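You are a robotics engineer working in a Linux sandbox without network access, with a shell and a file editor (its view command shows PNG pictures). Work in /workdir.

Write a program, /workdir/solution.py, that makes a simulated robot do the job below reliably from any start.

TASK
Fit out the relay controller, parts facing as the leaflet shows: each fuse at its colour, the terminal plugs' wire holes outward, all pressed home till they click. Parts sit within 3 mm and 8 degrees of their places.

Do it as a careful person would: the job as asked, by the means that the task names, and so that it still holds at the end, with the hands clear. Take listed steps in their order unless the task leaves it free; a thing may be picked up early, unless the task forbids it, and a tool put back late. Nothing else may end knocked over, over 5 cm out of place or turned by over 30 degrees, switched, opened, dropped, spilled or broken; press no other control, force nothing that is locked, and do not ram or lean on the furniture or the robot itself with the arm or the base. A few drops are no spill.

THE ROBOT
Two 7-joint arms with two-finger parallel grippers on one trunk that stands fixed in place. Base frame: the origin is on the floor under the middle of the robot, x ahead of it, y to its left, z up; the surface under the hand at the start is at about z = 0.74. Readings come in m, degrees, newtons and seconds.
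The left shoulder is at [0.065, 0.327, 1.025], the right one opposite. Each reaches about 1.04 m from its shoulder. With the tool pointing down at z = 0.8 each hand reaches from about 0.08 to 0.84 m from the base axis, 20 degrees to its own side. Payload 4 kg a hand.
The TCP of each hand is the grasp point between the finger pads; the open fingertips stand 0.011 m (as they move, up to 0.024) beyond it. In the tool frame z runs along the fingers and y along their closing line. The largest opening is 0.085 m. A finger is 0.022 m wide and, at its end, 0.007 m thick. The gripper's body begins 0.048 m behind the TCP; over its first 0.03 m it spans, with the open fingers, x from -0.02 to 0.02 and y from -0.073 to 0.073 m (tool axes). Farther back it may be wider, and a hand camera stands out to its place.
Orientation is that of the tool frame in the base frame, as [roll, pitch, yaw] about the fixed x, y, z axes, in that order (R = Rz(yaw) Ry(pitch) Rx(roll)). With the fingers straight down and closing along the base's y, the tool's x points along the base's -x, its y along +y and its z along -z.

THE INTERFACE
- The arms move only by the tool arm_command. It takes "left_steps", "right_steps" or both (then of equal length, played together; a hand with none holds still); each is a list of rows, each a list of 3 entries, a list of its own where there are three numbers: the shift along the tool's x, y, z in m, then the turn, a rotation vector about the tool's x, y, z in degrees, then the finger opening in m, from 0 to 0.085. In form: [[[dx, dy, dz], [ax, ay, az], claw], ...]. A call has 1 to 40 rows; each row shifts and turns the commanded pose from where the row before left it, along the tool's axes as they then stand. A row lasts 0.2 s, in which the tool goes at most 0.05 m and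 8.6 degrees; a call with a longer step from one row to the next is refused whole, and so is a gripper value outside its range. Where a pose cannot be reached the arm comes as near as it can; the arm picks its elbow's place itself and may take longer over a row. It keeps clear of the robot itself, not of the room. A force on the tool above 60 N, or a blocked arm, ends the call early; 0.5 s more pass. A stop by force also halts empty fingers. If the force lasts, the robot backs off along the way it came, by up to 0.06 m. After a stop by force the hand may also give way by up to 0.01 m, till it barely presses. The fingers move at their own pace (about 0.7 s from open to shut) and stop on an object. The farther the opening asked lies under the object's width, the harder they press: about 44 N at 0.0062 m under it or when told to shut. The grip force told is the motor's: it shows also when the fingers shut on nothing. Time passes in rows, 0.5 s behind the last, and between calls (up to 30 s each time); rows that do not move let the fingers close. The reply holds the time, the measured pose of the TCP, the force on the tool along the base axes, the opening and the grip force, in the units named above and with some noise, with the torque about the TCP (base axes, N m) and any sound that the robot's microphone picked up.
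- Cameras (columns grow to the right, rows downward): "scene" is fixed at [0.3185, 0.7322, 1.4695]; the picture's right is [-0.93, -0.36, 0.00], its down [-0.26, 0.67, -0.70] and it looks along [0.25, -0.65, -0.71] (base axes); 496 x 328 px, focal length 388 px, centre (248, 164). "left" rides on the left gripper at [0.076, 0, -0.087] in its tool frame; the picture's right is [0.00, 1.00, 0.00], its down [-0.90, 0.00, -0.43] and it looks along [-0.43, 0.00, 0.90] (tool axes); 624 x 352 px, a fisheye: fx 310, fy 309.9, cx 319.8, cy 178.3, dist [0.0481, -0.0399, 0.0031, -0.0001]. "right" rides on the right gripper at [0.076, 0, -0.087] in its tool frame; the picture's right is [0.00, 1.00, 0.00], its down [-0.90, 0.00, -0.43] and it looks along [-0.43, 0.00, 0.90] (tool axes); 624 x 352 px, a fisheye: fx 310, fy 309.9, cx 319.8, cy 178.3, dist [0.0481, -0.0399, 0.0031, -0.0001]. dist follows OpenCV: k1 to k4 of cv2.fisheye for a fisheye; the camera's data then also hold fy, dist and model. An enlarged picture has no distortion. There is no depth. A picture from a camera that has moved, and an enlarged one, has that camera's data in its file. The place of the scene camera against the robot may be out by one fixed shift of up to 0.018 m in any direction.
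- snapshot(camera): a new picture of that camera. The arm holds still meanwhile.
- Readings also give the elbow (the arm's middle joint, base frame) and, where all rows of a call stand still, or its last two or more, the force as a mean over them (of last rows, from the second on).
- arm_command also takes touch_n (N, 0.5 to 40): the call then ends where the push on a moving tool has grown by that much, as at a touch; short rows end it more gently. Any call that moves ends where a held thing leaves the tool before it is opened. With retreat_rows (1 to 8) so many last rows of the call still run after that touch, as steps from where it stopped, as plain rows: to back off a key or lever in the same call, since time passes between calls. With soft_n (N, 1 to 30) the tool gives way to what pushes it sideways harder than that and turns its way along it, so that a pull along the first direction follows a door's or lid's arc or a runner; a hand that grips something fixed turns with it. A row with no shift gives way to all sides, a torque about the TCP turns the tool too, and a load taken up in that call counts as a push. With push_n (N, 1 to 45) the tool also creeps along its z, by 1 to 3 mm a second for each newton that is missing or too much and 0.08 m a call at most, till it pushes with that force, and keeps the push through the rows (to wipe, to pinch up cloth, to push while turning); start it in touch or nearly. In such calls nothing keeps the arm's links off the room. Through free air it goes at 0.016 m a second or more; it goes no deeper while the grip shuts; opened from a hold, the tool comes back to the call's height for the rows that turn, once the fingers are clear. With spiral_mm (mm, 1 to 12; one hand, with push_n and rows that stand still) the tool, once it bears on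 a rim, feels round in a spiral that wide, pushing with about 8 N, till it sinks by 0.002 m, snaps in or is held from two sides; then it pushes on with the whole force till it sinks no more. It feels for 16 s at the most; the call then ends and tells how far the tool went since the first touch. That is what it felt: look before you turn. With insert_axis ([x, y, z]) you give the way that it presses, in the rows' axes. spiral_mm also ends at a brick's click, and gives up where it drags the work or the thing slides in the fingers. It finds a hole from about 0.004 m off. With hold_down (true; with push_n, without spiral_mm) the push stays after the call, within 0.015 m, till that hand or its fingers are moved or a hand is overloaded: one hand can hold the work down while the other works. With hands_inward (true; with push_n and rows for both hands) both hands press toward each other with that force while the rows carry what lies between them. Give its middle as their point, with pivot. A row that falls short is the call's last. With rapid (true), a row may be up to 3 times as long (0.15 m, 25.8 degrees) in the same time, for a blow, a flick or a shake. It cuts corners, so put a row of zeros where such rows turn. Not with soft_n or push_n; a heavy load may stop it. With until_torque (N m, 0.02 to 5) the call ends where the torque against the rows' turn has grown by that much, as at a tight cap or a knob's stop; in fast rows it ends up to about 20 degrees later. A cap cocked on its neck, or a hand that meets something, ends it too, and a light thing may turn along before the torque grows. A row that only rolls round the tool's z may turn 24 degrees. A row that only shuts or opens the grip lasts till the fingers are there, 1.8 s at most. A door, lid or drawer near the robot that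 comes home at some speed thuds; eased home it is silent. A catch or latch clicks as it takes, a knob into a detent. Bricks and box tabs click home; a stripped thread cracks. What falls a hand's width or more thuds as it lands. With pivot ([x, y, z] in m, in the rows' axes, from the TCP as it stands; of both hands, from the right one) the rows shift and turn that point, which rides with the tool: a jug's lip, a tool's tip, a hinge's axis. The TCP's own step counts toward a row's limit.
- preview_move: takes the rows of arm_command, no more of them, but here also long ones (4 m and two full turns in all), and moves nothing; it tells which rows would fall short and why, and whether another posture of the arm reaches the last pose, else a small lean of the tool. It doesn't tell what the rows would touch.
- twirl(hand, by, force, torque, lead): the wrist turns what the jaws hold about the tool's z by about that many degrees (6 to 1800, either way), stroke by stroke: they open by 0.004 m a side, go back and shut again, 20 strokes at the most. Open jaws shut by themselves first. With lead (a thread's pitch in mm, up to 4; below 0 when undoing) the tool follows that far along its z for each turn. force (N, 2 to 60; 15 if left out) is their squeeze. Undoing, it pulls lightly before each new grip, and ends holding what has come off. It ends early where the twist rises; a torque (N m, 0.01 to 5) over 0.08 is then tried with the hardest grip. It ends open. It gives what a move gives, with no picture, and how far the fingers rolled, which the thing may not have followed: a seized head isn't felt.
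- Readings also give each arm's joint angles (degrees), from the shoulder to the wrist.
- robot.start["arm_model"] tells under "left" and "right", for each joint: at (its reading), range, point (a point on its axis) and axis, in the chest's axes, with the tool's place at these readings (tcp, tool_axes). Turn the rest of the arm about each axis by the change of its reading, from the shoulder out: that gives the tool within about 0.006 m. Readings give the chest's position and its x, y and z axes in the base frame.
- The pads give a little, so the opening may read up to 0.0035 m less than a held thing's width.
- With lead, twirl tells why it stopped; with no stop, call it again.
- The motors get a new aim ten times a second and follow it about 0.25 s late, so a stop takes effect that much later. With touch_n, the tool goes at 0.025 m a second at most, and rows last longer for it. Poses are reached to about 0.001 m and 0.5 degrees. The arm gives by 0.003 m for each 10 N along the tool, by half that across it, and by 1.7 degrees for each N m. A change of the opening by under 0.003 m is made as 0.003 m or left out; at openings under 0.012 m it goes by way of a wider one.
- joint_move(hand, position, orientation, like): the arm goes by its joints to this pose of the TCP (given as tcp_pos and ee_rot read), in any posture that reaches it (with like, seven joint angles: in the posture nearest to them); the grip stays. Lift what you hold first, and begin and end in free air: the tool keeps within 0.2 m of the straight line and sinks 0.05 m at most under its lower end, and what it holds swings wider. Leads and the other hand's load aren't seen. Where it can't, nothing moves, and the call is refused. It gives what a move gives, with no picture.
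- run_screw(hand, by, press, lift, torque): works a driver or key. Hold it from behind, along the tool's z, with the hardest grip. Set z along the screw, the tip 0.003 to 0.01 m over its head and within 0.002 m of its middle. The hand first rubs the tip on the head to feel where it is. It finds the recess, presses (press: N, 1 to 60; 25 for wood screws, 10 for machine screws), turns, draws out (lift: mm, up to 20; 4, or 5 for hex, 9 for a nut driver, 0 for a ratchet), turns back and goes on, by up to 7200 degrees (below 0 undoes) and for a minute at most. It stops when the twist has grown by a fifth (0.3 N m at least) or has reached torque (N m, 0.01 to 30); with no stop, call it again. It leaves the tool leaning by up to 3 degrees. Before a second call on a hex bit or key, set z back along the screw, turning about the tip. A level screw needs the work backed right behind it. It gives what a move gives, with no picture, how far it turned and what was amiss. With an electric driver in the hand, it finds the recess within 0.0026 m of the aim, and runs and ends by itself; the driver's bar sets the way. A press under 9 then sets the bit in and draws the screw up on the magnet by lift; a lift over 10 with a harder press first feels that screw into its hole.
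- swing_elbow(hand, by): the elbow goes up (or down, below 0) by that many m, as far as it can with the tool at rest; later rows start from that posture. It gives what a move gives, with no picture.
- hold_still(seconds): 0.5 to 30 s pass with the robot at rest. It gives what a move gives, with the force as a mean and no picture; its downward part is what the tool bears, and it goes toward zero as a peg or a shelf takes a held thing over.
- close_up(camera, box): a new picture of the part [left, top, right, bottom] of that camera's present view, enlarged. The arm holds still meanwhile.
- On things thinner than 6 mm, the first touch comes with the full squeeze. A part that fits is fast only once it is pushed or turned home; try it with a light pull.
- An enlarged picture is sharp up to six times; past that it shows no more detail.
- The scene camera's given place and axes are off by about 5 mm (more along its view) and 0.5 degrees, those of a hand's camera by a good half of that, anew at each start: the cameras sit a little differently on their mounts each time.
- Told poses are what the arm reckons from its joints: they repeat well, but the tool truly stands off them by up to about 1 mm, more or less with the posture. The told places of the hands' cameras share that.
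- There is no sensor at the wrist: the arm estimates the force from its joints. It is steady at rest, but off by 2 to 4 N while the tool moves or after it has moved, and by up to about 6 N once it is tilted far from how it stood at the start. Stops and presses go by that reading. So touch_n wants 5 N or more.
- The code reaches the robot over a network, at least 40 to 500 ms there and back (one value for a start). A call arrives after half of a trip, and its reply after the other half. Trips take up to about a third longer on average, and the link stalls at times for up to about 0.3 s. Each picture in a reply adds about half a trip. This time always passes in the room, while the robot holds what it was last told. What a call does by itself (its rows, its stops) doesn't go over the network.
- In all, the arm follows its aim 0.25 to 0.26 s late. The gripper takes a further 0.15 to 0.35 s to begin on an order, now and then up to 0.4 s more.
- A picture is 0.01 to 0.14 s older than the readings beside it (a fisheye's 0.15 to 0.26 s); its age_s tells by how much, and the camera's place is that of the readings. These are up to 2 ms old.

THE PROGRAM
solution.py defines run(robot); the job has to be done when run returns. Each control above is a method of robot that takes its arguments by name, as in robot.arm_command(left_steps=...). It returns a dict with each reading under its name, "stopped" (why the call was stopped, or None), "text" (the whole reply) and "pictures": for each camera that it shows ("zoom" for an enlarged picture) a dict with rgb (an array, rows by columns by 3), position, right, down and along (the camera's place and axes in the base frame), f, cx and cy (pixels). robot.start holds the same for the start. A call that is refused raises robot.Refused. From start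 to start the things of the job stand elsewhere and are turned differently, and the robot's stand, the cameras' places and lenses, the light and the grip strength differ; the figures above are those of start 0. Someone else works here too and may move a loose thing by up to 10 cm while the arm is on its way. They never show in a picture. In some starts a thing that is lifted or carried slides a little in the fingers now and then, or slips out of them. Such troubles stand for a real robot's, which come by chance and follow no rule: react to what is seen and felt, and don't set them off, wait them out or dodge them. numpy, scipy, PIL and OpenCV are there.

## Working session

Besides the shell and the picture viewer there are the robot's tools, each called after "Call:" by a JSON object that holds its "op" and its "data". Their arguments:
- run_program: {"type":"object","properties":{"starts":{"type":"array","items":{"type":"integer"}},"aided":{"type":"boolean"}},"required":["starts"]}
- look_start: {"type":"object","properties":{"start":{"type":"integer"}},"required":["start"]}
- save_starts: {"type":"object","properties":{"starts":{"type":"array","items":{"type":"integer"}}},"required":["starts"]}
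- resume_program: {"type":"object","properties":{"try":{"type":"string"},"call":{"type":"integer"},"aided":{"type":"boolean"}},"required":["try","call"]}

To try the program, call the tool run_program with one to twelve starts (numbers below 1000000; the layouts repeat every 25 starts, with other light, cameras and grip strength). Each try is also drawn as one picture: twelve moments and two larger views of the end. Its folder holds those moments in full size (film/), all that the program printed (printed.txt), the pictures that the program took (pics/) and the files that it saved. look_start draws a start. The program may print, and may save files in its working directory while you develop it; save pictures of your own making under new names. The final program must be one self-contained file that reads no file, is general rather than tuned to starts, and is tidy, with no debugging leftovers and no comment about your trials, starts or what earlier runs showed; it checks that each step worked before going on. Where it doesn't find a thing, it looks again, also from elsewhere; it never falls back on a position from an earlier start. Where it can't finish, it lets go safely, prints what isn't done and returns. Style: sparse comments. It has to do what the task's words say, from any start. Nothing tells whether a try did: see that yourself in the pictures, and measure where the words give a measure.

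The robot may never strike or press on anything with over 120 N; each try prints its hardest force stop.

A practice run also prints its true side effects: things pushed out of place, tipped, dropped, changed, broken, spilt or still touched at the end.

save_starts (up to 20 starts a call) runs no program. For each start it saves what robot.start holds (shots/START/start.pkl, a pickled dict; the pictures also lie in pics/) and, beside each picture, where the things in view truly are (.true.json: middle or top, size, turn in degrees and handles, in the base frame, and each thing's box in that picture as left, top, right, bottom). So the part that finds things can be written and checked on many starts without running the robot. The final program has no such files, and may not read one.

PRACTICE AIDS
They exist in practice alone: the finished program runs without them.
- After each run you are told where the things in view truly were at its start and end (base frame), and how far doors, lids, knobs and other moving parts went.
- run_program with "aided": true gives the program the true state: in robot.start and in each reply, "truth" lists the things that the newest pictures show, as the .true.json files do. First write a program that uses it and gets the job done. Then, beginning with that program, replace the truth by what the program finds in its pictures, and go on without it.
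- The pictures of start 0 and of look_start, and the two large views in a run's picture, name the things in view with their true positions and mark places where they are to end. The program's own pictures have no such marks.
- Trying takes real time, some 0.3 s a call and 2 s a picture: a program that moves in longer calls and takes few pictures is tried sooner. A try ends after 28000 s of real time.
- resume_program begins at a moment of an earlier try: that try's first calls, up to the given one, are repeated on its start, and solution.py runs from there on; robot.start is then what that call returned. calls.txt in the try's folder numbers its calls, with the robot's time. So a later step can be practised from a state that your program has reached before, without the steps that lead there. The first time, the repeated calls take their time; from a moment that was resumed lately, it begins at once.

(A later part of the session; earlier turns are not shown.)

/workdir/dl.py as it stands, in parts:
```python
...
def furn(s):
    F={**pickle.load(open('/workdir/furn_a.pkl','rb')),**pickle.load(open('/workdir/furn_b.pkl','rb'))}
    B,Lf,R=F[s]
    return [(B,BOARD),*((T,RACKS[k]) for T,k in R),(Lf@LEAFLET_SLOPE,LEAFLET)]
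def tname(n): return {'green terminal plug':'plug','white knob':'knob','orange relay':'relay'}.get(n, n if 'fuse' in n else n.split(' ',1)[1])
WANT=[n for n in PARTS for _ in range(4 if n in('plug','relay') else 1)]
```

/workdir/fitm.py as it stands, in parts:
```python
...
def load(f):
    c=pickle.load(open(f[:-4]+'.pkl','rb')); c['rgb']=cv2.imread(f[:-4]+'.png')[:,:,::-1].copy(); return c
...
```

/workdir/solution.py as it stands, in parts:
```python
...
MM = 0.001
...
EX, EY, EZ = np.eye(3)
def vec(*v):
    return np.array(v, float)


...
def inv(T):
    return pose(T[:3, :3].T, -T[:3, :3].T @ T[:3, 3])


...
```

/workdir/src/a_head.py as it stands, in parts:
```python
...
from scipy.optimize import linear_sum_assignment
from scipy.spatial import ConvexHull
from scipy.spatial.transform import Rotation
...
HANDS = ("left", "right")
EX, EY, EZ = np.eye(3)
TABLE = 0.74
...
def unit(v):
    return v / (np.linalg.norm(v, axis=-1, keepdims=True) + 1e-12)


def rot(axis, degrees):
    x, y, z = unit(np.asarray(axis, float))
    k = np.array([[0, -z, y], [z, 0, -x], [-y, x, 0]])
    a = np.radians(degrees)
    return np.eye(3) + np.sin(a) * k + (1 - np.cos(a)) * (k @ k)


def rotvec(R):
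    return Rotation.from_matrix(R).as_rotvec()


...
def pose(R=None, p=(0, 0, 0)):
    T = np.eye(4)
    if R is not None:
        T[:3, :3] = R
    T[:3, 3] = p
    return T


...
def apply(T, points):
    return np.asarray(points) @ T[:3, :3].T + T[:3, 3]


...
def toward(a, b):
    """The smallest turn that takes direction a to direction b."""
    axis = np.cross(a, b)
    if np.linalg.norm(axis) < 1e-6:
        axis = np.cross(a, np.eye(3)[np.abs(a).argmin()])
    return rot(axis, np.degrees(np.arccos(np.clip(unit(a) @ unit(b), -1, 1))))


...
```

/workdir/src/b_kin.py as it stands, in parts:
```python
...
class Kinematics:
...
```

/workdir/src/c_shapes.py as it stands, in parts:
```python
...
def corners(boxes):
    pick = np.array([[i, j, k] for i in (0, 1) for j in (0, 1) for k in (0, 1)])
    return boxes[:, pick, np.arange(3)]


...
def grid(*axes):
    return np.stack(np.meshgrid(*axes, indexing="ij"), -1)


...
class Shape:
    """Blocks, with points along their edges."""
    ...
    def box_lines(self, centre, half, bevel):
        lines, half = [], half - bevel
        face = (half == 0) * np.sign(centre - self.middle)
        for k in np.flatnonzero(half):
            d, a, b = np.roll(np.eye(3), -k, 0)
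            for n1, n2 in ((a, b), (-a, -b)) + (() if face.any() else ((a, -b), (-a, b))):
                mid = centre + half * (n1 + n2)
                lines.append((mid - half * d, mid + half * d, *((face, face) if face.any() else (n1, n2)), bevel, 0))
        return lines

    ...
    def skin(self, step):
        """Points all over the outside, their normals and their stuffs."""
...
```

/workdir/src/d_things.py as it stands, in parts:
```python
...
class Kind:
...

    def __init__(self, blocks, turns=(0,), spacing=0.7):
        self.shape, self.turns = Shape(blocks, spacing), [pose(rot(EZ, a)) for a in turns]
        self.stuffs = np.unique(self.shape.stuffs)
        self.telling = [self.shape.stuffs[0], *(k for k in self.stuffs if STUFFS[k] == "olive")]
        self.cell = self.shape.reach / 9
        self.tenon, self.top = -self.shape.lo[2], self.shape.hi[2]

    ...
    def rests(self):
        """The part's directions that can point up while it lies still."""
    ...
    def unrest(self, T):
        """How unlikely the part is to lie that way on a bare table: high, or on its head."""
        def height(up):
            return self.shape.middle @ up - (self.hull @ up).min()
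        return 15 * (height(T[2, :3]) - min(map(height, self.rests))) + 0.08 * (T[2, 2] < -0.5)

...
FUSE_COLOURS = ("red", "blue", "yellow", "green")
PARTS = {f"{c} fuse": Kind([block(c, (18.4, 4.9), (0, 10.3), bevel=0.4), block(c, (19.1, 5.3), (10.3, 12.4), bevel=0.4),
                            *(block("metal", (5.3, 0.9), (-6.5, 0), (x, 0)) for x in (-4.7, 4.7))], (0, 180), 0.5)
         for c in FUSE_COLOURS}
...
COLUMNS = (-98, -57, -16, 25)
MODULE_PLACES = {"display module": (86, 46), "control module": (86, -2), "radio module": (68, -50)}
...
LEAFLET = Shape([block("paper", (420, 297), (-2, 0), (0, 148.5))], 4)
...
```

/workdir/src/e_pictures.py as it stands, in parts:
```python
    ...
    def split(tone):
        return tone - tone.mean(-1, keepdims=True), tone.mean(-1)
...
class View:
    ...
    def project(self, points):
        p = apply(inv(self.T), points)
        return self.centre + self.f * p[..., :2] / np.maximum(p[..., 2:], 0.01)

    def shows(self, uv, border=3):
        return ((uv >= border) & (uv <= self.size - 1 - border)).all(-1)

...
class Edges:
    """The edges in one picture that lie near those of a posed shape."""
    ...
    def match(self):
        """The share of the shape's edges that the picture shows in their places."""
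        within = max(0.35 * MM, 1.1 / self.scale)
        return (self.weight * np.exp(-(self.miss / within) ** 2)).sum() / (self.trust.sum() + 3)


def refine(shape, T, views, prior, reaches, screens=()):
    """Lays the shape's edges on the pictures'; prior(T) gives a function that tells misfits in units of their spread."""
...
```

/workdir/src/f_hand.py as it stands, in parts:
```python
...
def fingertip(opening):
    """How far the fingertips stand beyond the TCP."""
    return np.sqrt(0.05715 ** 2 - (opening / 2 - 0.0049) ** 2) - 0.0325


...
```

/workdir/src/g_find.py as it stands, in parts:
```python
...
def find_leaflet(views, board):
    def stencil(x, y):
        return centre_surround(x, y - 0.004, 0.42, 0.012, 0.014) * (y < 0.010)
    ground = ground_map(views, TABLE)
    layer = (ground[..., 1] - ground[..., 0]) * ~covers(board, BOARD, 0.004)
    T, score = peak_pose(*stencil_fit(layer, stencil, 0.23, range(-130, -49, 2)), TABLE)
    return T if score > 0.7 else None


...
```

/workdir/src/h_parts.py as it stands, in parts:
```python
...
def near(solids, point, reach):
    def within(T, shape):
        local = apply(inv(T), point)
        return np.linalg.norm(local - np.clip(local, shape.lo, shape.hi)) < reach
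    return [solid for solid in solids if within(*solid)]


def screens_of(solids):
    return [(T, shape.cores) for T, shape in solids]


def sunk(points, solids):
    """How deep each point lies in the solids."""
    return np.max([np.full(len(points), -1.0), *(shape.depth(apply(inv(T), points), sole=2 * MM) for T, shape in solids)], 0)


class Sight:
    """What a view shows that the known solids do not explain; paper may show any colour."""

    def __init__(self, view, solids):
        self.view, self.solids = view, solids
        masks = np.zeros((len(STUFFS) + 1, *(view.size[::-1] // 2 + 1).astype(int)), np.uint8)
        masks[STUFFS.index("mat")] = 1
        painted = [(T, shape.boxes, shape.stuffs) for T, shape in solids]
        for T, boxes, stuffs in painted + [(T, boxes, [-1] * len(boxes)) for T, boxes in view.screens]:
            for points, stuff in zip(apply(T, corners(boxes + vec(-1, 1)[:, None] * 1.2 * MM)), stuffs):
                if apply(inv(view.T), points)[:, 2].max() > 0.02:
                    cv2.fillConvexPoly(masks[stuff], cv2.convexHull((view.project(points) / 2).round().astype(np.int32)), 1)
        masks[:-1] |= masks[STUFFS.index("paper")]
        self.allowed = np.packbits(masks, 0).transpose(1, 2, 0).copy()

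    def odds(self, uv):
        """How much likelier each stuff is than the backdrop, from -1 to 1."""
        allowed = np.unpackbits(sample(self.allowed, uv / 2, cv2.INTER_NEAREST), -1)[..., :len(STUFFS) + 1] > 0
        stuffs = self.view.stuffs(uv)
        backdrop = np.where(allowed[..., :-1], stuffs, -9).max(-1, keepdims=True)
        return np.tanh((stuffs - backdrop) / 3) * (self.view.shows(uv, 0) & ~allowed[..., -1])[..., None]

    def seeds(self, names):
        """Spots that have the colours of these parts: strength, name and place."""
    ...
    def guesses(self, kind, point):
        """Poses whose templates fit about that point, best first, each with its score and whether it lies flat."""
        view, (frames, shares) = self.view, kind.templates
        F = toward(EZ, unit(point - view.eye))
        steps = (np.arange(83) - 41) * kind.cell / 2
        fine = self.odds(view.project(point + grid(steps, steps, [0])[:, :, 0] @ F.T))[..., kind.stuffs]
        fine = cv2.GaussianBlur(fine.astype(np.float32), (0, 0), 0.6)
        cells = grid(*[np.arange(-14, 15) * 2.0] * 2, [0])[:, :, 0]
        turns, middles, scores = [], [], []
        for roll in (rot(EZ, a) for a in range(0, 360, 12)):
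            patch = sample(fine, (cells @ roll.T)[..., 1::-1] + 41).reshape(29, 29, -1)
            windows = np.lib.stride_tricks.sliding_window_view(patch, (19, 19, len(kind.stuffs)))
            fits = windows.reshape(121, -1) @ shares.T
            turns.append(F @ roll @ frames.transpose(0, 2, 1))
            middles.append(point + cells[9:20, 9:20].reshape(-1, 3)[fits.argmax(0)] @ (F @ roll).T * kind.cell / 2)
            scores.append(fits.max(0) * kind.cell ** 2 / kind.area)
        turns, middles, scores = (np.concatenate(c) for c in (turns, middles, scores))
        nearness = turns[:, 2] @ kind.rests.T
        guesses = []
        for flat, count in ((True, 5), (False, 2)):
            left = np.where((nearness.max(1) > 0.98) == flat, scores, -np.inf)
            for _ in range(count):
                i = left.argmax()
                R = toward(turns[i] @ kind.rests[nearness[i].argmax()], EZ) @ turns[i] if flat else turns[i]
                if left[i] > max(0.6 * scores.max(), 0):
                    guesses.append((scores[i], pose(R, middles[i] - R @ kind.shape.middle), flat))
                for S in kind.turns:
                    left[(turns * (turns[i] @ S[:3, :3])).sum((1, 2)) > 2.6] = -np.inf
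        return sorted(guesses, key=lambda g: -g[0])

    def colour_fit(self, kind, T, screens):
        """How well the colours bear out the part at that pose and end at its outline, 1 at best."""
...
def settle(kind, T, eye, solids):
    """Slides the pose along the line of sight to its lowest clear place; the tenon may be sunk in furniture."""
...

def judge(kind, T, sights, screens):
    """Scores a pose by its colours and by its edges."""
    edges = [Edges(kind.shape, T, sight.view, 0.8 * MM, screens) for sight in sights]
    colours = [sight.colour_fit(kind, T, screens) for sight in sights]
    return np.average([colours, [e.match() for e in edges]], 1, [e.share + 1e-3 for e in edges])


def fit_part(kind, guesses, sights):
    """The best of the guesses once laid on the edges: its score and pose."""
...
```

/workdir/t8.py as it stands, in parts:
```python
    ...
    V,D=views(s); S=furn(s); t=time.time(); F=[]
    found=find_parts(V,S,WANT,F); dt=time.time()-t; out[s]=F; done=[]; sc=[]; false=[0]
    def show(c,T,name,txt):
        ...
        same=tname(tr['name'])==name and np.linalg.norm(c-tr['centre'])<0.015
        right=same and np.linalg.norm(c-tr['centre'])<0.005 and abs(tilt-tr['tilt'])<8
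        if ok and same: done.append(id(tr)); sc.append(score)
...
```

View /workdir/v/a.png

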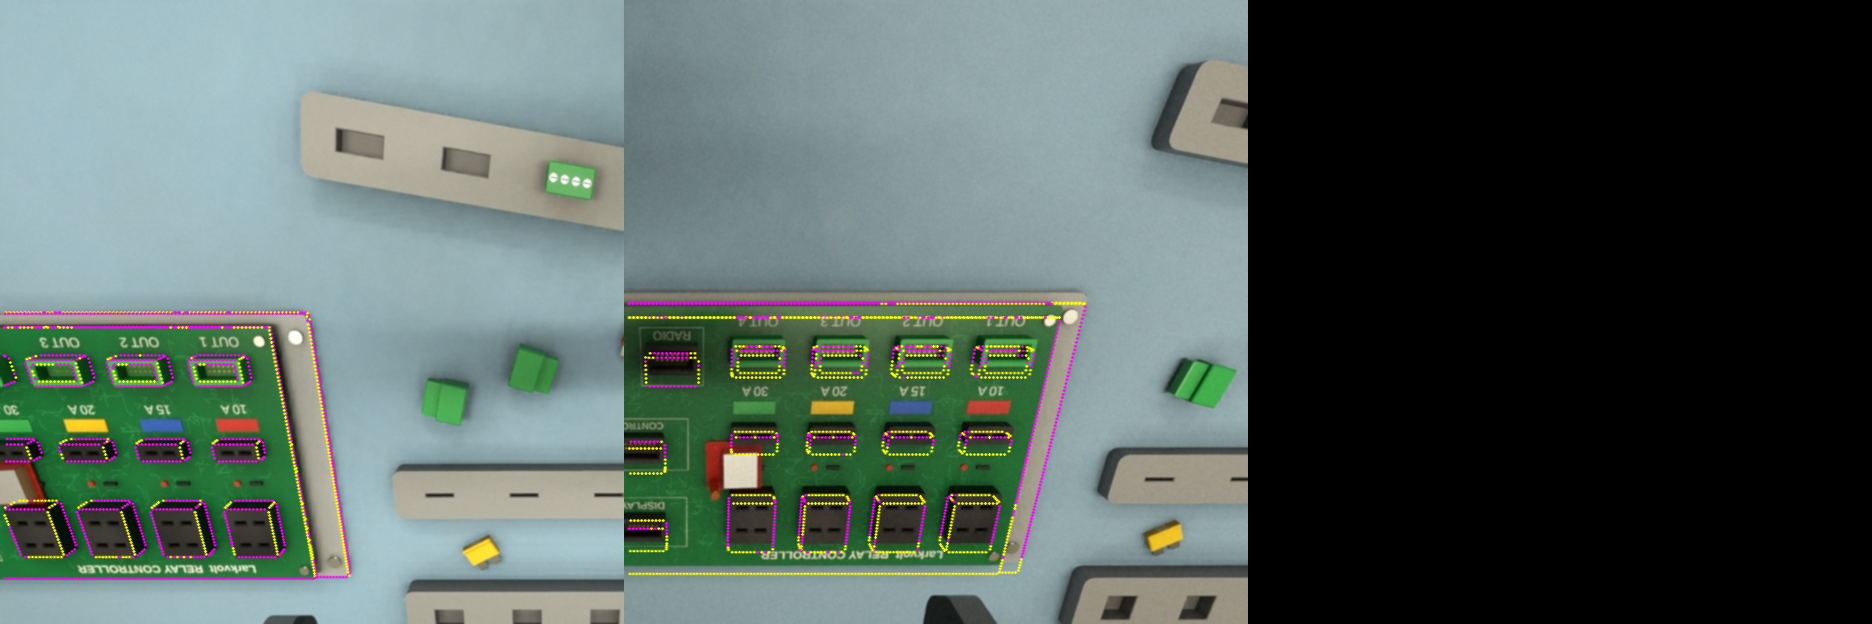

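```bash
cd /workdir && python3 - <<'EOF'
s=open('src/c_shapes.py').read()
s=s.replace("np.sign(centre - self.middle)","np.sign(centre - self.boxes[0].mean(0))")
open('src/c_shapes.py','w').write(s)
s=open('src/g_find.py').read()
s=s.replace("return T if score > 0.7 else None","return T @ pose(p=-9 * MM * EY) if score > 0.7 else None")
open('src/g_find.py','w').write(s)
s=open('src/h_parts.py').read()
s=s.replace('''class Sight:''','''def aligned(T, shape, view):
    """The pose, shifted over the table to where this view shows the shape."""
    def prior(_):
        return lambda P: np.r_[(P[:3, 3] - T[:3, 3]) / (vec(1, 1, 0.05) * MM), rotvec(P[:3, :3] @ T[:3, :3].T) / (1e-4, 1e-4, 2e-3)]
    if view.shows(view.project(apply(T, shape.edges[0]))).sum() < 80:
        return T
    return refine(shape, T, [view], prior, (6, 3.5, 2, 1.2))


class Sight:''')
s=s.replace('''        self.view, self.solids = view, solids
''','''        self.view, self.solids = view, []
        self.allowed = np.zeros((*(view.size[::-1] // 2 + 1).astype(int), 2), np.uint8)
        self.paint(view.screens, [[-1] * len(boxes) for _, boxes in view.screens])
        self.learn(solids)

    def learn(self, solids):
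        solids = [(T if shape is LEAFLET else aligned(T, shape, self.view), shape) for T, shape in solids]
        self.paint([(T, shape.boxes) for T, shape in solids], [shape.stuffs for _, shape in solids])
        self.solids += solids

    def paint(self, screens, stuffs):
        view = self.view
''')
a=s.index("        masks = np.zeros((len(STUFFS) + 1"); b=s.index("    def odds(")
s=s[:a]+'''        masks = np.zeros((len(STUFFS) + 1, *self.allowed.shape[:2]), np.uint8)
        masks[STUFFS.index("mat")] = 1
        for (T, boxes), layers in zip(screens, stuffs):
            for points, k in zip(apply(T, corners(boxes + vec(-1, 1)[:, None] * 1.2 * MM)), layers):
                if apply(inv(view.T), points)[:, 2].max() > 0.02:
                    cv2.fillConvexPoly(masks[k], cv2.convexHull((view.project(points) / 2).round().astype(np.int32)), 1)
        masks[:-1] |= masks[STUFFS.index("paper")]
        self.allowed |= np.packbits(masks, 0).transpose(1, 2, 0)

'''+s[b:]
a=s.index("def judge(")
s=s[:a]+'''def fit_part(kind, guesses, sight):
    """The best of the guesses once laid on the picture's edges: its score, near 2 at best, and its pose."""
    view = sight.view
    solids = near(sight.solids, apply(guesses[0][1], kind.shape.middle), kind.shape.reach + 0.02)
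    screens = screens_of(solids)

    def tried(T, flat, reaches):
        def resting(now):
            height = apply(settle(kind, now, view.eye, solids), kind.shape.middle)[2]
            up = kind.rests[(kind.rests @ now[2, :3]).argmax()]
            return lambda P: np.r_[(apply(P, kind.shape.middle)[2] - height) / (0.2 * MM), flat * P[:2, :3] @ up / 0.002]
        T = refine(kind.shape, T, [view], resting, reaches, screens)
        leaning = sunk(apply(T, kind.shape.skin(4 * MM)[0]), solids).max() > -2 * MM
        doubt = 0.1 * (not flat) if leaning else 0.3 * (not flat) + kind.unrest(T)
        return sight.colour_fit(kind, T, screens) + Edges(kind.shape, T, view, 0.8 * MM, screens).match() - doubt, T, flat
    tries = sorted((tried(settle(kind, T, view.eye, solids), flat, (2.5, 1.6, 1)) for _, T, flat in guesses), key=lambda t: -t[0])
    tries = [tried(T, flat, (1.5, 1, 0.7)) for _, T, flat in tries[:2]] + [tried(tries[0][1], False, (2, 1.4, 1, 0.7))]
    return max(tries, key=lambda t: t[0])[:2]


def overlap(name, T, parts):
    """The share of the part's core that lies within the others, each a name with a pose."""
    shape = PARTS[name].shape
    core = apply(T, shape.skin(4 * MM)[0] * 0.7 + shape.middle * 0.3)
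    return (sunk(core, [(P, PARTS[other].shape) for other, P in parts]) > 0).mean()


def candidates(sights, wanted):
    """Score, name and pose of whatever might be one of the wanted parts."""
    spots = []
    for strength, name, point, sight in sorted(((*seed, s) for s in sights for seed in s.seeds(set(wanted))), key=lambda s: -s[0]):
        uv, scale, reach = sight.view.project(point), sight.view.scale(point), PARTS[name].shape.reach
        entry = (strength ** 2 * scale * min(min(*uv, *(sight.view.size - uv)) / scale / reach + 0.01, 1.3), point, sight)
        same = [entries for other, entries in spots if other == name and np.linalg.norm(entries[0][1] - point) < 0.9 * reach]
        same[0].append(entry) if same else spots.append((name, [entry]))
    for name in sorted(set(wanted)):
        kind, sure = PARTS[name], []
        queue = sorted((sorted(e, key=lambda e: -e[0]) for other, e in spots if other == name), key=lambda e: -e[0][0])
        for entries in queue[:wanted.count(name) + 8]:
            for _, point, sight in entries[:2]:
                guesses = sight.guesses(kind, point)
                if not guesses or overlap(name, guesses[0][1], sure) > 0.3:
                    break
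                score, T = fit_part(kind, guesses, sight)
                yield score, name, T
                if score > 1.35 and overlap(name, T, sure) < 0.1:
                    sure.append((name, T))
                if not 0.6 < score < 1.35:
                    break
            if len(sure) == wanted.count(name):
                break


def find_parts(sights, wanted, log):
    """Looks for the parts in the list, the large ones first; gives the name and pose of each that is found."""
    wanted, found = list(wanted), []
    for small in (False, True, None):
        names, before = [name for name in wanted if small in (None, PARTS[name].area < 4e-4)], len(found)
        for score, name, T in sorted(candidates(sights, names), key=lambda c: -c[0]) if names else ():
            ok = False
            if score > 0.9 and name in wanted and overlap(name, T, found) < 0.1:
                found.append((name, T))
                wanted.remove(name)
                ok = True
            log.append((name, score, T, 0, 0, ok))
        for sight in sights if wanted else ():
            sight.learn([(T, PARTS[name].shape) for name, T in found[before:]])
    return found
'''
s=s.replace("if left[i] > max(0.6 * scores.max(), 0):","if left[i] > max(0.6 * scores.max(), 0.1):")
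open('src/h_parts.py','w').write(s)
s=open('t8.py').read()
s=s.replace("find_parts(V,S,WANT,F)","find_parts([Sight(v,S) for v in V],WANT,F)").replace("<0.005 and abs","<0.006 and abs")
open('t8.py','w').write(s)
s=open('dl.py').read()
s=s.replace("(Lf@LEAFLET_SLOPE,LEAFLET)","(Lf@pose(p=-9*MM*EY)@LEAFLET_SLOPE,LEAFLET)")
open('dl.py','w').write(s)
EOF
cat > ab.sh <<'EOF'
export OMP_NUM_THREADS=1; rm -f v/a.png v/b.png; (python3 $1 a $(seq 25 36) > a.txt &  python3 $1 b $(seq 37 48) > b.txt; wait); cat a.txt b.txt; python3 -c "
import cv2,numpy as np
cv2.imwrite('v/c.png',np.vstack([x for x in (cv2.imread('v/a.png'),cv2.imread('v/b.png')) if x is not None]))"
EOF
bash ab.sh t8.py
```

```text
== 25 4.4 16 19 low [1.32 1.4  1.42] false 0.69
== 26 5.2 16 26 low [1.35 1.37 1.39] false 0.88
== 27 4.4 16 23 low [1.3 1.4 1.4] false 0.61
== 28 3.8 16 19 low [1.37 1.38 1.39] false 1.05
 29 + control module  1.17 0 0 [ 542. -394.  753.] 31 | control module [ 1.  -2.   4.1] 0
== 29 6.2 16 31 low [1.17 1.3  1.34] false 0.6
== 30 3.6 16 17 low [1.36 1.39 1.4 ] false 0
== 31 5.1 16 26 low [1.27 1.35 1.4 ] false 0.64
== 32 4.5 16 19 low [1.09 1.4  1.42] false 0.44
== 33 6.7 16 41 low [0.95 1.17 1.18] false 0.88
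== 34 4.4 16 20 low [1.01 1.37 1.38] false 0.45
 35 + relay           1.44 0 0 [667. 227. 772.] 27 | relay [ 2.2 -2.1  6.6] 0
== 35 5.3 16 29 low [1.26 1.42 1.44] false 0.91
== 36 6.4 16 32 low [1.32 1.35 1.37] false 0.72
== 37 5.5 16 26 low [1.29 1.33 1.37] false 0.69
== 38 3.7 16 17 low [1.4  1.42 1.48] false 0.57
 39 + radio module    1.00 0 0 [616. -55. 764.] 0 | radio module [-2.7 -0.4  5.4] 0
== 39 5.5 16 29 low [1.   1.04 1.21] false 0.68
== 40 5.5 16 28 low [1.32 1.33 1.38] false 0.49
== 41 3.9 16 18 low [1.44 1.46 1.47] false 0.45
 42 + relay           1.48 0 0 [667. 227. 769.] 27 | relay [ 1.6 -1.6  4.4] 0
== 42 5.2 16 31 low [1.05 1.27 1.37] false 0.98
== 43 4.3 16 19 low [1.24 1.32 1.36] false 0.33
== 44 5.8 16 31 low [1.05 1.09 1.38] false 0.91
== 45 4.5 16 21 low [1.35 1.35 1.4 ] false 0.58
== 46 5.9 16 32 low [1.21 1.27 1.32] false 0.54
== 47 6.6 16 36 low [1.2  1.22 1.35] false 0.85
== 48 6.3 16 33 low [1.28 1.3  1.33] false 0.86
```

View /workdir/v/c.png

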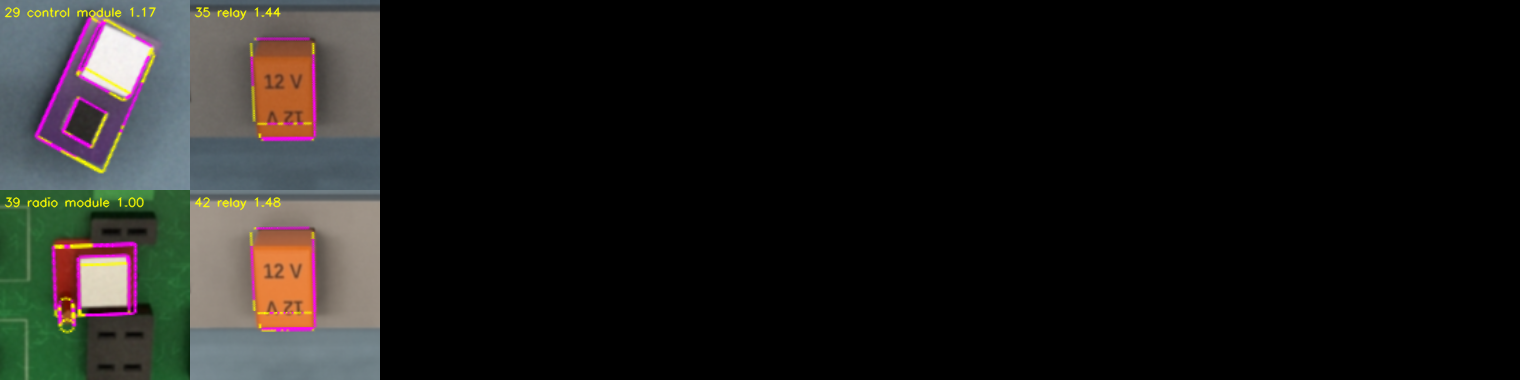

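```bash
cd /workdir && sed -n '/^def run/,$p' runs/010_start0/solution.py | head -60; cut -c1-420 runs/010_start0/printed.txt | grep -v "^{" | head -60
```

```text
def run(robot):
    h=H(robot)
    h.go('left',pose(downward(),[0.33,0.40,0.90]))
    def insert(hand,name,seat,yaw,socket,yaw2,w,depth,tenon,off=(0,0),spiral=False,lean=0,under=False):
        up=depth*MM+tip(w); D=downward(yaw,lean); E=downward(yaw2,lean)
        at=lambda R,p,z: pose(R,vec(*p)+EZ*(z+depth*MM)-R[:,2]*tip(w))
        h.grip(hand,(w+10)*MM)
        h.go(hand,at(D,seat,0.06))
        h.go(hand,at(D,seat,0))
        h.grip(hand,0.0)
        h.go(hand,at(D,seat,0.07))
        if under:
            h.go(hand,pose(downward(90,60),(0.42,-0.03,0.88)))
            for y,l in((-90,40),(-60,50)):
                h.look('left',apply(h.T(hand),[0,0,0.025]),y,l,0.07,'under',half=70)
            h.go('left',pose(downward(),[0.33,0.40,0.90]))
        socket=vec(*socket)+vec(*off,0)*MM
        h.go(hand,at(E,socket,0.07))
        h.go(hand,at(E,socket,tenon*MM+0.004))
        tr(h.zoom(hand,apply(h.T(hand),[0,0,0.03]),85,'over'),name)
        print('seated would be',at(E,socket,0)[2,3])
        if spiral:
            o=robot.arm_command(**{hand+'_steps':[[[0,0,0],[0,0,0],0.0]]*3},push_n=22,spiral_mm=3,insert_axis=(E.T@-EZ).tolist())
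            h.rep('spiral',hand,at(E,socket,0),o); print(o.get('heard'),[l for l in o['text'].split('\n') if not l.startswith(('left_','right_','chest','time'))])
        else:
          for n in (8,14,18,22,26,30):
            o=h.move(hand,at(E,socket,-0.03),step=0.0015,touch_n=n); print('      touch',n,'above seat',round(1000*(h.T(hand)[2,3]-at(E,socket,0)[2,3]),1),o.get('heard'))
            if o.get('heard'): break
        h.grip(hand,(w+10)*MM)
        h.go(hand,shifted(h.T(hand),EZ*0.05))
        tr(h.zoom(hand,vec(*socket),60,'done'),name)
    B=lambda x,y,z,dy:(0.5601+y*MM,-0.020+dy*MM-x*MM,0.7526+z*MM)
    insert('right','display',(.6909,.0744,.7490),132.2-180+90,B(86,46,10,-0.5),180,30,-3,9,lean=0) if False else None
    insert('right','control',(.6536,-.1972,.7490),71.2+90-180,B(86,-2,10,-0.5),-180,28,-3,9,under=True)
    insert('right','radio',(.3557,-.0222,.7490),125.2-180,B(68,-50,10,-0.5),-180+90,30,-3,9,off=(1.5,1.0),spiral=True)
    insert('right','knob',(.7050,-.3412,.7403),0,B(108,-50,9,-0.5),-90,19,5,12,under=True)
    h.go('right',pose(downward(),[0.33,-0.40,0.90]))
    insert('left','green fuse',(.5804,.2781,.7516),0,B(25,-10,8.5,0.3),180,19,4.5,6.5,off=(1.0,0))
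    insert('left','relay',(.6666,.2297,.7546),0,B(-98,38,11,0.3),0,21,14,9,off=(2,-1.5),spiral=True,lean=15)
go left t 9.3 dt 9.3 [0.3299 0.3997 0.8998] err [-0.1 -0.3 -0.2] 0.2 F [-1.3, -0.2, -3.4] w 0.0851 0.0 None []
grip right t 10.8 dt 1.5 [ 0.5294 -0.1228  1.0282] err [0.1 0.  0.1] 0.0 F [0.0, -1.9, 1.4] w 0.038 0.0 None []
go right t 12.7 dt 1.9 [ 0.6543 -0.1975  0.8299] err [ 0.7 -0.3 -0. ] 0.3 F [0.9, 0.9, 1.2] w 0.038 0.1 None []
go right t 13.9 dt 1.2 [ 0.6538 -0.1966  0.7784] err [0.2 0.6 8.5] 0.3 F [-5.9, -0.6, 15.4] w 0.0384 2.1 None []
grip right t 16.6 dt 2.7 [ 0.6583 -0.192   0.7827] err [4.5 4.6 4.3] 1.3 F [0.7, -0.5, 1.7] w 0.0 31.2 stopped in row 1 (right hand): the held thing left the tool; the comma []
go right t 17.9 dt 1.3 [ 0.6532 -0.1977  0.84  ] err [-0.4 -0.5  0.1] 0.3 F [-0.2, 2.4, -0.6] w 0.0 31.6 None []
go right t 26.6 dt 8.7 [ 0.4202 -0.03    0.8801] err [0.2 0.  0.1] 0.4 F [-0.5, -0.9, -1.0] w 0.0 31.3 None []
go left t 39.6 dt 13.0 [0.42   0.0138 0.9404] err [-0.2  0.1 -0.1] 0.3 F [0.5, -1.1, -4.3] w 0.0851 0.1 None []
grip left t 40.7 dt 1.1 [0.42   0.0138 0.9404] err [0. 0. 0.] 0.1 F [0.6, -1.2, -4.3] w 0.0851 0.1 None []
go left t 44.2 dt 3.5 [0.4032 0.0214 0.9358] err [ 0.2 -0.1  0.2] 0.1 F [-1.6, -1.0, -3.6] w 0.0851 0.1 None []
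grip left t 45.3 dt 1.1 [0.4031 0.0214 0.9356] err [-0.1  0.  -0.2] 0.1 F [-1.3, -0.9, -3.5] w 0.0851 0.0 None []
go left t 51.2 dt 5.9 [0.3295 0.4001 0.8999] err [-0.5  0.1 -0.1] 0.3 F [0.0, -0.5, -1.5] w 0.0851 0.0 None []
go right t 56.6 dt 5.4 [ 0.5577 -0.1065  0.8534] err [-0.4  0.  -0.1] 0.1 F [0.0, 0.2, -0.2] w 0.0 31.7 None []
go right t 57.8 dt 1.2 [ 0.558  -0.1065  0.7965] err [-0.1  0.  -0. ] 0.1 F [0.1, 0.5, 1.9] w 0.0 31.3 None []
   truth [([0.66, -0.185, 0.749], 71.0, 0)]
seated would be 0.7835208516419241
move right t 61.3 dt 3.5 [ 0.5581 -0.1062  0.7856] err [ 0.   0.3 32.1] 0.1 F [-2.0, 0.0, 1.1] w 0.0 31.2 stopped in row 12 (right hand): the force on the tool changed by as mu []
      touch 8 above seat 2.1 None
move right t 63.2 dt 1.9 [ 0.5581 -0.106   0.7856] err [ 0.   0.5 32.1] 0.1 F [-1.1, 0.5, 0.4] w 0.0 31.3 stopped in row 7 (right hand): the force on the tool changed by as muc []
      touch 14 above seat 2.1 None
move right t 65.6 dt 2.4 [ 0.5581 -0.1061  0.7856] err [ 0.   0.4 32.1] 0.1 F [-1.5, 0.3, 1.1] w 0.0 31.4 stopped in row 8 (right hand): the force on the tool changed by as muc []
      touch 18 above seat 2.1 None
move right t 68.1 dt 2.5 [ 0.5581 -0.106   0.7856] err [ 0.   0.5 32.1] 0.1 F [-0.7, 0.0, 0.6] w 0.0 31.1 stopped in row 9 (right hand): the force on the tool changed by as muc []
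      touch 22 above seat 2.1 None
move right t 71.0 dt 2.9 [ 0.5581 -0.106   0.7856] err [ 0.   0.5 32.1] 0.2 F [-1.4, -0.4, 1.9] w 0.0 31.1 stopped in row 11 (right hand): the force on the tool changed by as mu []
      touch 26 above seat 2.1 None
move right t 74.3 dt 3.3 [ 0.558  -0.1059  0.7856] err [-0.1  0.6 32.1] 0.2 F [-2.2, -0.9, 2.1] w 0.0 31.0 stopped in row 13 (right hand): the force on the tool changed by as mu []
      touch 30 above seat 2.1 None
grip right t 75.7 dt 1.4 [ 0.5582 -0.1063  0.7854] err [ 0.2 -0.4 -0.2] 0.1 F [0.1, 0.4, -0.6] w 0.038 0.0 None []
go right t 76.9 dt 1.2 [ 0.5582 -0.1063  0.8356] err [0.  0.  0.2] 0.0 F [0.0, -0.7, 0.3] w 0.038 0.1 None []
   truth [([0.66, -0.185, 0.749], 71.0, 0)]
grip right t 78.6 dt 1.7 [ 0.5583 -0.1062  0.8352] err [ 0.1  0.1 -0.4] 0.0 F [0.1, -0.6, 0.4] w 0.0409 0.1 None []
go right t 84.4 dt 5.8 [ 0.3554 -0.0219  0.83  ] err [-0.3  0.3  0.2] 0.2 F [-0.1, -1.5, 1.7] w 0.0409 0.1 None []
go right t 85.9 dt 1.5 [ 0.3555 -0.0224  0.7698] err [-0.2 -0.2  0. ] 0.3 F [-0.7, 0.1, -1.2] w 0.0409 0.1 None []
grip right t 87.3 dt 1.4 [ 0.3557 -0.0228  0.7699] err [ 0.2 -0.4  0.1] 0.0 F [-0.6, 0.1, -1.3] w 0.0279 43.8 None []
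go right t 88.8 dt 1.5 [ 0.3554 -0.0225  0.8405] err [-0.3 -0.3  0.7] 0.2 F [-1.5, 0.1, -0.1] w 0.0279 43.9 None []
go right t 90.6 dt 1.8 [ 0.5119 -0.088   0.8534] err [ 0.3 -0.5  0. ] 0.4 F [1.0, -0.2, 0.4] w 0.0279 43.9 None []
go right t 92.0 dt 1.4 [ 0.5109 -0.0879  0.7961] err [-0.7 -0.4 -0.3] 0.3 F [-1.3, 1.2, -0.6] w 0.0279 44.0 None []
   truth [([0.511, -0.088, 0.781], 90.0, 0)]
seated would be 0.7833504444426886
spiral right t 100.8 dt 8.8 [ 0.5098 -0.088   0.7842] err [-1.8 -0.5  0.8] 0.3 F [0.6, 1.7, 0.4] w 0.0279 43.5 stopped in row 3 (right hand): it sank and bears again, or is held fro []
None ["right joints allow a turn about the tool's z of: [280.0, -160.0]", 'the right tool went since the first touch: [-0.0003, -0.001, -0.0065]', 'stopped in row 3 (right hand): it sank and bears again, or is held from two sides; the commanded pose is now the measured one']
grip right t 102.0 dt 1.2 [ 0.5098 -0.088   0.7842] err [0. 0. 0.] 0.0 F [0.6, 1.5, 1.3] w 0.0409 0.0 None []
go right t 103.2 dt 1.2 [ 0.5096 -0.088   0.8339] err [-0.2  0.  -0.3] 0.1 F [-0.6, 0.5, 1.8] w 0.0409 0.0 None []
   truth [([0.51, -0.088, 0.769], 90.0, 0)]
grip right t 104.8 dt 1.6 [ 0.5098 -0.0878  0.834 ] err [0.2 0.2 0.1] 0.1 F [0.0, -1.1, 1.3] w 0.0289 0.0 None []
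go right t 111.1 dt 6.3 [ 0.705  -0.3412  0.8292] err [ 0.   0.  -0.6] 0.2 F [-0.5, 0.4, 0.4] w 0.0289 0.1 None []
go right t 112.2 dt 1.1 [ 0.7051 -0.3407  0.7697] err [ 0.1  0.5 -0.1] 0.2 F [-0.3, 0.7, 0.4] w 0.0289 0.2 None []
grip right t 113.7 dt 1.5 [ 0.705  -0.3409  0.7695] err [-0.1 -0.2 -0.2] 0.0 F [-0.4, 0.6, 0.6] w 0.0184 44.2 None []
go right t 115.1 dt 1.4 [ 0.7055 -0.3411  0.8403] err [0.5 0.1 0.5] 0.2 F [-1.0, 0.3, -0.4] w 0.0184 43.8 None []
refused it found no way there; nothing moved
no ik left [[-0.      1.      0.      0.7054]
 [ 0.766   0.     -0.6428 -0.3191]
 [-0.6428  0.     -0.766   0.8882]
 [ 0.      0.      0.      1.    ]]
refused it found no way there; nothing moved
go left t 116.3 dt 1.2 [0.3295 0.4    0.8999] err [-0.5  0.  -0.1] 0.3 F [-0.9, -0.4, -0.8] w 0.0851 0.0 None []
go right t 122.8 dt 6.5 [ 0.5102 -0.1287  0.8611] err [ 0.1 -0.2  0. ] 0.1 F [0.8, 0.5, -0.9] w 0.0184 43.2 None []
go right t 124.1 dt 1.3 [ 0.51   -0.1287  0.8066] err [-0.1 -0.2 -0.5] 0.1 F [0.7, 0.9, 0.5] w 0.0184 44.3 None []
   truth [([0.51, -0.129, 0.786], 73.0, 0)]
```

```bash
cd /workdir && cat > src/i_plan.py <<'EOF'


# ---------------------------------------------------------------- planning grips and moves

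OFFSETS, DEPTHS = np.arange(-15, 15.1, 1.5) * MM, np.arange(-16, 20.1, 0.5) * MM
SLACKS = (3.2 * MM, 1.2 * MM)
EXTRA_MOVE = 3.0


def opening_for(width, slack):
    return width + 2 * slack + 3 * MM


def room(R, origin, offsets, width, slack, cloud):
    """How far past the origin the fingertips may go, for each offset along the tool's x."""
    half = opening_for(width, slack) / 2 / MM
    # From and to in x, from and to in |y|, and how far behind the fingertips: pads, bars, knuckles, links, body, camera.
    pieces = MM * np.array([(-11, 11, width / 2 / MM, half + 7.5, 0), (-7.5, 7.5, half, half + 13, 6), (-20, 20, 0, half + 20, 36),
                            (-22, 22, 0, 75, 45), (-49, 49, 0, 49, 105), (26, 112, 0, 26, 91)])
    x, y, z = ((cloud - origin) @ R).T
    y, limit = np.abs(y), np.full(len(offsets), np.inf)
    for x0, x1, y0, y1, behind in pieces:
        low = origin[2] + np.minimum(R[2, 0] * (offsets + x0), R[2, 0] * (offsets + x1)) - abs(R[2, 1]) * y1
        limit = np.minimum(limit, (low - TABLE) / -R[2, 2] + behind)
        i = np.flatnonzero((y > y0 - slack) & (y < y1 + slack) & (z + behind < 0.03) & (np.abs(x - (x0 + x1) / 2) < (x1 - x0) / 2 + 0.02))
        if len(i):
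            within = np.abs(x[i, None] - offsets - (x0 + x1) / 2) < (x1 - x0) / 2 + (slack if behind else 0.7 * slack)
            limit = np.minimum(limit, np.where(within, z[i, None], np.inf).min(0) + behind - 0.5 * MM)
    return limit


def cloud_about(point, solids):
    """Points on the solids that a gripper at that point might meet."""
    pieces = [np.zeros((0, 3))]
    for T, shape in near(solids, point, 0.4):
        for step, reach in ((8 * MM, 0.4), (2 * MM, 0.04)):
            if near([(T, shape)], point, reach):
                p, normals, _ = shape.skin(step if shape is not LEAFLET else 8 * MM)
                p = apply(T, p[normals @ T[2, :3] > -0.5])
                off = np.linalg.norm((p - point)[:, :2], axis=1)
                pieces.append(p[(off < reach) & (p[:, 2] - TABLE > (off - 0.16) / 4)])
    return np.vstack(pieces)


@cache
def grips(kind):
    """The ways to close on a part: tool axes, middle, width, and for each offset and depth how loose and lopsided the hold is."""
    points, normals, _ = kind.shape.skin(MM)
    ways = []
    for axis in kind.closings:
        span = points @ axis
        middle = kind.shape.middle + axis * ((span.max() + span.min()) / 2 - kind.shape.middle @ axis)
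        sides = [points[(s * span > (s * span).max() - 0.6 * MM) & (s * normals @ axis > 0.9)] - middle for s in (1, -1)]
        first = unit(np.cross(axis, np.cross(axis, EX if axis[2] else EZ)))
        for lean in range(0, 360, 10):
            z = rot(axis, lean) @ first
            R = np.stack([np.cross(axis, z), axis, z], 1)
            patches = []
            for x, _, z in ((side @ R / MM).T for side in sides):
                across = np.clip((10.8 - np.abs(x - OFFSETS[:, None] / MM)) / 2, 0, 1)
                along = np.clip((DEPTHS / MM - z[:, None] - 0.2) / 2.5, 0, 1)
                n, mx, mz, square = ((across * m) @ along for m in (1, x, z, x * x + z * z))
                n += 1e-6
                patches.append((n, mx / n, mz / n, np.sqrt(np.maximum(square / n - (mx / n) ** 2 - (mz / n) ** 2, 1e-3))))
            n, x, z, radius = np.array(patches).transpose(1, 0, 2, 3)
            loose = 10 / n.min(0) + 2 / radius.min(0) + np.hypot(x[0] - x[1], z[0] - z[1]) / 3
            loose += np.hypot(x.mean(0), z.mean(0)) / 25
            loose[(loose > 5) | (DEPTHS - ((points - middle) @ R[:, 2]).min() > 35 * MM)] = np.inf
            centre = middle / MM + x.mean(0)[..., None] * R[:, 0] + z.mean(0)[..., None] * R[:, 2]
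            lopsided = np.linalg.norm(centre[..., :2], axis=-1) / radius.min(0) / 2
            ways.append((R, middle, np.ptp(span), loose, lopsided))
            ways.append((R * vec(-1, -1, 1), middle, np.ptp(span), loose[::-1], lopsided[::-1]))
    return ways


def lean_of(R):
    return np.degrees(np.arccos(np.clip(-R[2, 2], -1, 1)))


def tilt_of(T):
    return 180 - lean_of(T)


class Stance:
    """A part at rest in some place, or in its seat, and what each grip costs there."""

    def __init__(self, kind, T, cloud, seat=False):
        self.kind, self.T, self.cloud, self.seat = kind, T, cloud, seat
        self.costs, self.reaches = {}, {}

    def cost(self, way):
        """For each offset and depth; None if that way is out."""
        if way not in self.costs:
            R, middle, width, loose, lopsided = grips(self.kind)[way]
            R, cost = self.T[:3, :3] @ R, None
            if lean_of(R) < (52 if self.seat else 72) and abs(R[2, 1]) < (0.1 if self.seat else 0.6):
                spare = [room(R, apply(self.T, middle), OFFSETS, width, s, self.cloud)[:, None] - DEPTHS for s in SLACKS]
                wide, tight = (np.where(s > 0, 0.5 * np.exp(-np.abs(s) / (1.2 * MM)), np.inf) for s in spare)
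                cost = np.minimum(wide, tight + (0.3 if self.seat else 0.8)) + (lean_of(R) / (35 if self.seat else 60)) ** 2
                cost = (cost + (loose + lopsided if self.seat else loose / 2)).astype(np.float32)
            self.costs[way] = cost if cost is not None and np.isfinite(cost).any() else None
        return self.costs[way]

    def strain(self, arm, way):
        if (arm, way) not in self.reaches:
            R, middle = grips(self.kind)[way][:2]
            self.reaches[arm, way] = arm.strain(self.T @ pose(R, middle - 0.022 * R[:, 2]))
        return self.reaches[arm, way]


class Move:
    """One hand takes a part from one stance to another; grip is the tool's pose in the part's frame."""

    def __init__(self, cost, arm, way, source, goal):
        self.cost, self.arm, self.way, self.source, self.goal = cost, arm, way, source, goal
        R, middle, self.width = grips(source.kind)[way][:3]
        costs = source.cost(way) + goal.cost(way)
        i, k = np.unravel_index(costs.argmin(), costs.shape)
        self.tips = pose(R, middle + R @ vec(OFFSETS[i], 0, DEPTHS[k]))
        self.grip = self.tips @ pose(p=-fingertip(self.width) * EZ)


def best_move(source, goals, arms, surcharge, bound=np.inf):
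    """The cheapest move to one of the goals, each a stance with the cost of what must follow; None if there is none."""
    ways = [way for way in range(len(grips(source.kind))) if source.cost(way) is not None]
    ways = [way for way in ways if any(np.isfinite(source.strain(arm, way)) for arm in arms)]
    options = [((source.cost(way) + goal.cost(way)).min() + rest, way, goal)
               for goal, rest in goals if rest < bound for way in ways if goal.cost(way) is not None]
    best = None
    for cost, way, goal in sorted(options, key=lambda option: option[0]):
        if cost >= bound:
            break
        for arm in arms:
            total = cost + source.strain(arm, way) + surcharge(arm, source.T[:3, :3] @ grips(source.kind)[way][0])
            if total < bound and (total := total + goal.strain(arm, way)) < bound:
                bound, best = total, (arm, way, source, goal)
    return best and Move(bound, *best)


def free_spots(solids, wish, count):
    """Bare places on the table within reach of both hands, near the wished one."""
    spots = grid(np.arange(0.34, 0.53, 0.02), np.arange(-0.3, 0.27, 0.02), [TABLE]).reshape(-1, 3)
    taken = np.vstack([apply(T, shape.skin(8 * MM)[0])[:, :2] for T, shape in solids])
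    clear = KDTree(taken).query(spots[:, :2])[0]
    cost = np.where(clear > 0.045, np.linalg.norm(spots - wish, axis=1) - 6 * np.minimum(clear, 0.08), np.inf)
    chosen = []
    while len(chosen) < count and np.isfinite(cost.min()):
        chosen.append(spots[cost.argmin()])
        cost[np.linalg.norm(spots - chosen[-1], axis=1) < 0.12] = np.inf
    return chosen


def table_stances(kind, ups, spots, solids):
    stances = []
    for spot in spots:
        cloud = cloud_about(spot, solids)
        for R in (rot(EZ, yaw) @ toward(up, EZ) for up in ups for yaw in range(0, 360, 30)):
            low = vec(*(R @ kind.shape.middle)[:2], (kind.hull @ R[2]).min())
            stances.append(Stance(kind, pose(R, spot - low), cloud))
    return stances


def plan(kind, T, home, solids, arms, surcharge):
    """The first move on the cheapest way home, if need be by way of other rests on the table; with no home, just aside."""
    source = Stance(kind, T, cloud_about(apply(T, kind.shape.middle), solids))
    seats = []
    if home is not None:
        cloud = cloud_about(home[:3, 3], solids)
        seats = [(Stance(kind, home @ S, cloud, True), 0) for S in kind.turns[::len(kind.turns) // 12 + 1]]
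    best = best_move(source, seats, arms, surcharge)
    if best and best.cost < EXTRA_MOVE + 3:
        return best
    spots = free_spots(solids, vec(0.42, (T[1, 3] + (T if home is None else home)[1, 3]) / 2, TABLE), 2)
    standing = [(s, EXTRA_MOVE + 2.5) for s in table_stances(kind, [EZ] if kind.stands else [], spots, solids)]
    best = best_move(source, standing, arms, surcharge, best.cost if best else np.inf) or best
    if best and best.cost < 2 * EXTRA_MOVE + 7:
        return best
    ups = []
    for up in sorted(kind.rests[1:], key=lambda up: -up @ T[2, :3]):
        if up[2] > T[2, 2] - 0.3 and not any(apply(S, up) @ other > 0.99 for other in ups for S in kind.turns):
            ups.append(up)
    lying = []
    for stance in table_stances(kind, ups, spots, solids):
        if best_move(source, [(stance, 0)], arms, surcharge):
            onward = best_move(stance, seats + standing, arms, lambda *_: 0)
            lying.append((stance, EXTRA_MOVE + (onward.cost if onward else 30 - 10 * stance.T[2, 2])))
    return best_move(source, lying, arms, surcharge, best.cost if best else np.inf) or best
EOF
python3 - <<'EOF'
s=open('/workdir/src/d_things.py').read()
s=s.replace('''    def __init__(self, blocks, turns=(0,), spacing=0.7):
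        self.shape, self.turns = Shape(blocks, spacing), [pose(rot(EZ, a)) for a in turns]
''','''    def __init__(self, blocks, turns=(0,), spacing=0.7, stands=True):
        self.shape, self.turns, self.stands = Shape(blocks, spacing), [pose(rot(EZ, a)) for a in turns], stands
        self.closings = [*(rot(EZ, a)[:, 0] for a in range(0, 180, 30 if self.shape.round[0] else 90)), EZ]
''')
s=s.replace("(0, 180), 0.5)","(0, 180), 0.5, False)")
s+='''

def places(colours):
    """Name and pose on the board of every part, in the leaflet's order."""
    rows = [*((f"{c} fuse", x, -10, 8.5) for c, x in zip(colours, COLUMNS)), *(("plug", x, -54, 10) for x in COLUMNS),
            *((name, *at, 10) for name, at in MODULE_PLACES.items()), ("knob", 108, -50, 9), *(("relay", x, 38, 11) for x in COLUMNS)]
    return [(name, pose(p=vec(*at) * MM)) for name, *at in rows]
'''
open('/workdir/src/d_things.py','w').write(s)
s=open('/workdir/src/a_head.py').read()
s=s.replace("import ConvexHull","import ConvexHull, KDTree")
open('/workdir/src/a_head.py','w').write(s)
EOF
cat > t12.py <<'EOF'
from dl import *
F={**pickle.load(open('found_a.pkl','rb')),**pickle.load(open('found_b.pkl','rb'))}
class A:
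    def __init__(s,st,h): s.side=h; s.K=Kinematics(st['arm_model'][h],pose(np.array(st['chest axes']).T,st['chest position']))
    def strain(s,T): return 0.4*s.K.cost(T)
for s in map(int,sys.argv[2:]):
    st=pickle.load(open(glob.glob(f'/workdir/runs/01[12]_start{s}')[0]+'/log.pkl','rb'))[2]
    arms=[A(st,h) for h in HANDS]; S=furn(s); B=S[0][0]; t=time.time()
    loose=[[f[0],f[2]] for f in F[s] if f[5]]; done=[]; line=[]; n=0
    for name,P in places(FUSE_COLOURS):
        k=PARTS[name]; txt='FAIL'
        for p in sorted((p for p in loose if p[0]==name),key=lambda p:-p[1][2,2]):
            txt=''
            for step in range(4):
                sol=S+[(T,PARTS[m].shape) for m,T in [q for q in loose if q is not p]+done]
                m=plan(k,p[1],B@P,sol,arms,lambda *_:0)
                if m is None: txt+='FAIL'; break
                txt+=f"{m.arm.side[0]}{lean_of((p[1]@m.grip)):.0f}>{lean_of(m.goal.T@m.grip):.0f}"+(f"({m.cost:.0f})" if m.goal.seat else '^' if m.goal.T[2,2]>.99 else '_'); n+=1
                p[1]=m.goal.T
                if m.goal.seat: break
            if m is not None and m.goal.seat: loose=[q for q in loose if q is not p]; done.append(p); break
        line.append(name[:2]+':'+txt)
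    print(s,f'{time.time()-t:.0f}s n={n}',' '.join(line),flush=True)
EOF
OMP_NUM_THREADS=1 python3 t12.py a 25 26 27
```

```text
25 4s n=18 re:l0>0_r70>20(5) bl:r60>30(6) ye:r0>0_r70>20(5) gr:l0>0(1) pl:l60>30(4) pl:l60>30(5) pl:r60>30(5) pl:l60>30(5) di:l0>0(1) co:r0>0(1) ra:l0>0(1) kn:r0>0(1) re:l0>0(1) re:l60>30(3) re:r40>50(5) re:r60>30(4)
26 6s n=20 re:r60>30(5) bl:r50>40(6) ye:l0>0_l70>20(5) gr:l0>0_r70>20(5) pl:r0>0(1) pl:r0>0(1) pl:r70>20(4) pl:r50>40(6) di:r0>0(1) co:r0>0(1) ra:l0>0(1) kn:r0>0(1) re:l2>0_l70>20(3) re:r60>30(4) re:r60>30(4) re:l10>10_l70>20(3)
27 3s n=17 re:r0>0(1) bl:l1>1_r69>20(5) ye:FAIL gr:l0>0(1) pl:r0>0(1) pl:l70>20(4) pl:l50>40^r0>0(1) pl:r60>30(4) di:r0>0(1) co:r0>0(1) ra:r0>0(1) kn:l0>0(1) re:l60>30(4) re:r40>50(4) re:l60>30(4) re:l60>30(4)
```

```bash
cd /workdir && export OMP_NUM_THREADS=1; (python3 t12.py a $(seq 27 37) > a.txt &  python3 t12.py b $(seq 38 48) > b.txt; wait); cat a.txt b.txt | python3 -c "
import sys,re
for l in sys.stdin:
    w=l.split(); print(*w[:3],*[x for x in w[3:] if 'FAIL' in x or len(re.findall('[_^]',x))>1 or any(int(c)>6 for c in re.findall(r'\((\d+)\)',x))])"
```

```text
27 3s n=17 ye:FAIL
28 5s n=19 ye:r50>40(9) pl:l50>40(7) pl:r60>30(11) re:l60>30(7)
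29 5s n=20 bl:l49>40(7)
30 6s n=19 ye:r49>40(8)
31 6s n=25
32 3s n=21 re:l39>50(7) bl:l50>40(9)
33 5s n=22 ye:l50>40(10)
34 5s n=20 ye:l40>50(9)
35 5s n=20
36 5s n=20 re:FAIL
37 6s n=20
38 5s n=20 bl:l39>50(7) pl:r50>40(10)
39 6s n=23 re:l39>50(8) ye:r50>40(7)
40 4s n=19 gr:l50>40(8)
41 3s n=19
42 4s n=20 ye:l50>40(7) pl:r60>30(11)
43 4s n=19 re:r60>30(7)
44 5s n=19 pl:l70>20(7) ra:FAIL
45 2s n=19
46 5s n=21 ye:r40>50(8)
47 5s n=20 gr:r50>40(7)
48 5s n=20
```

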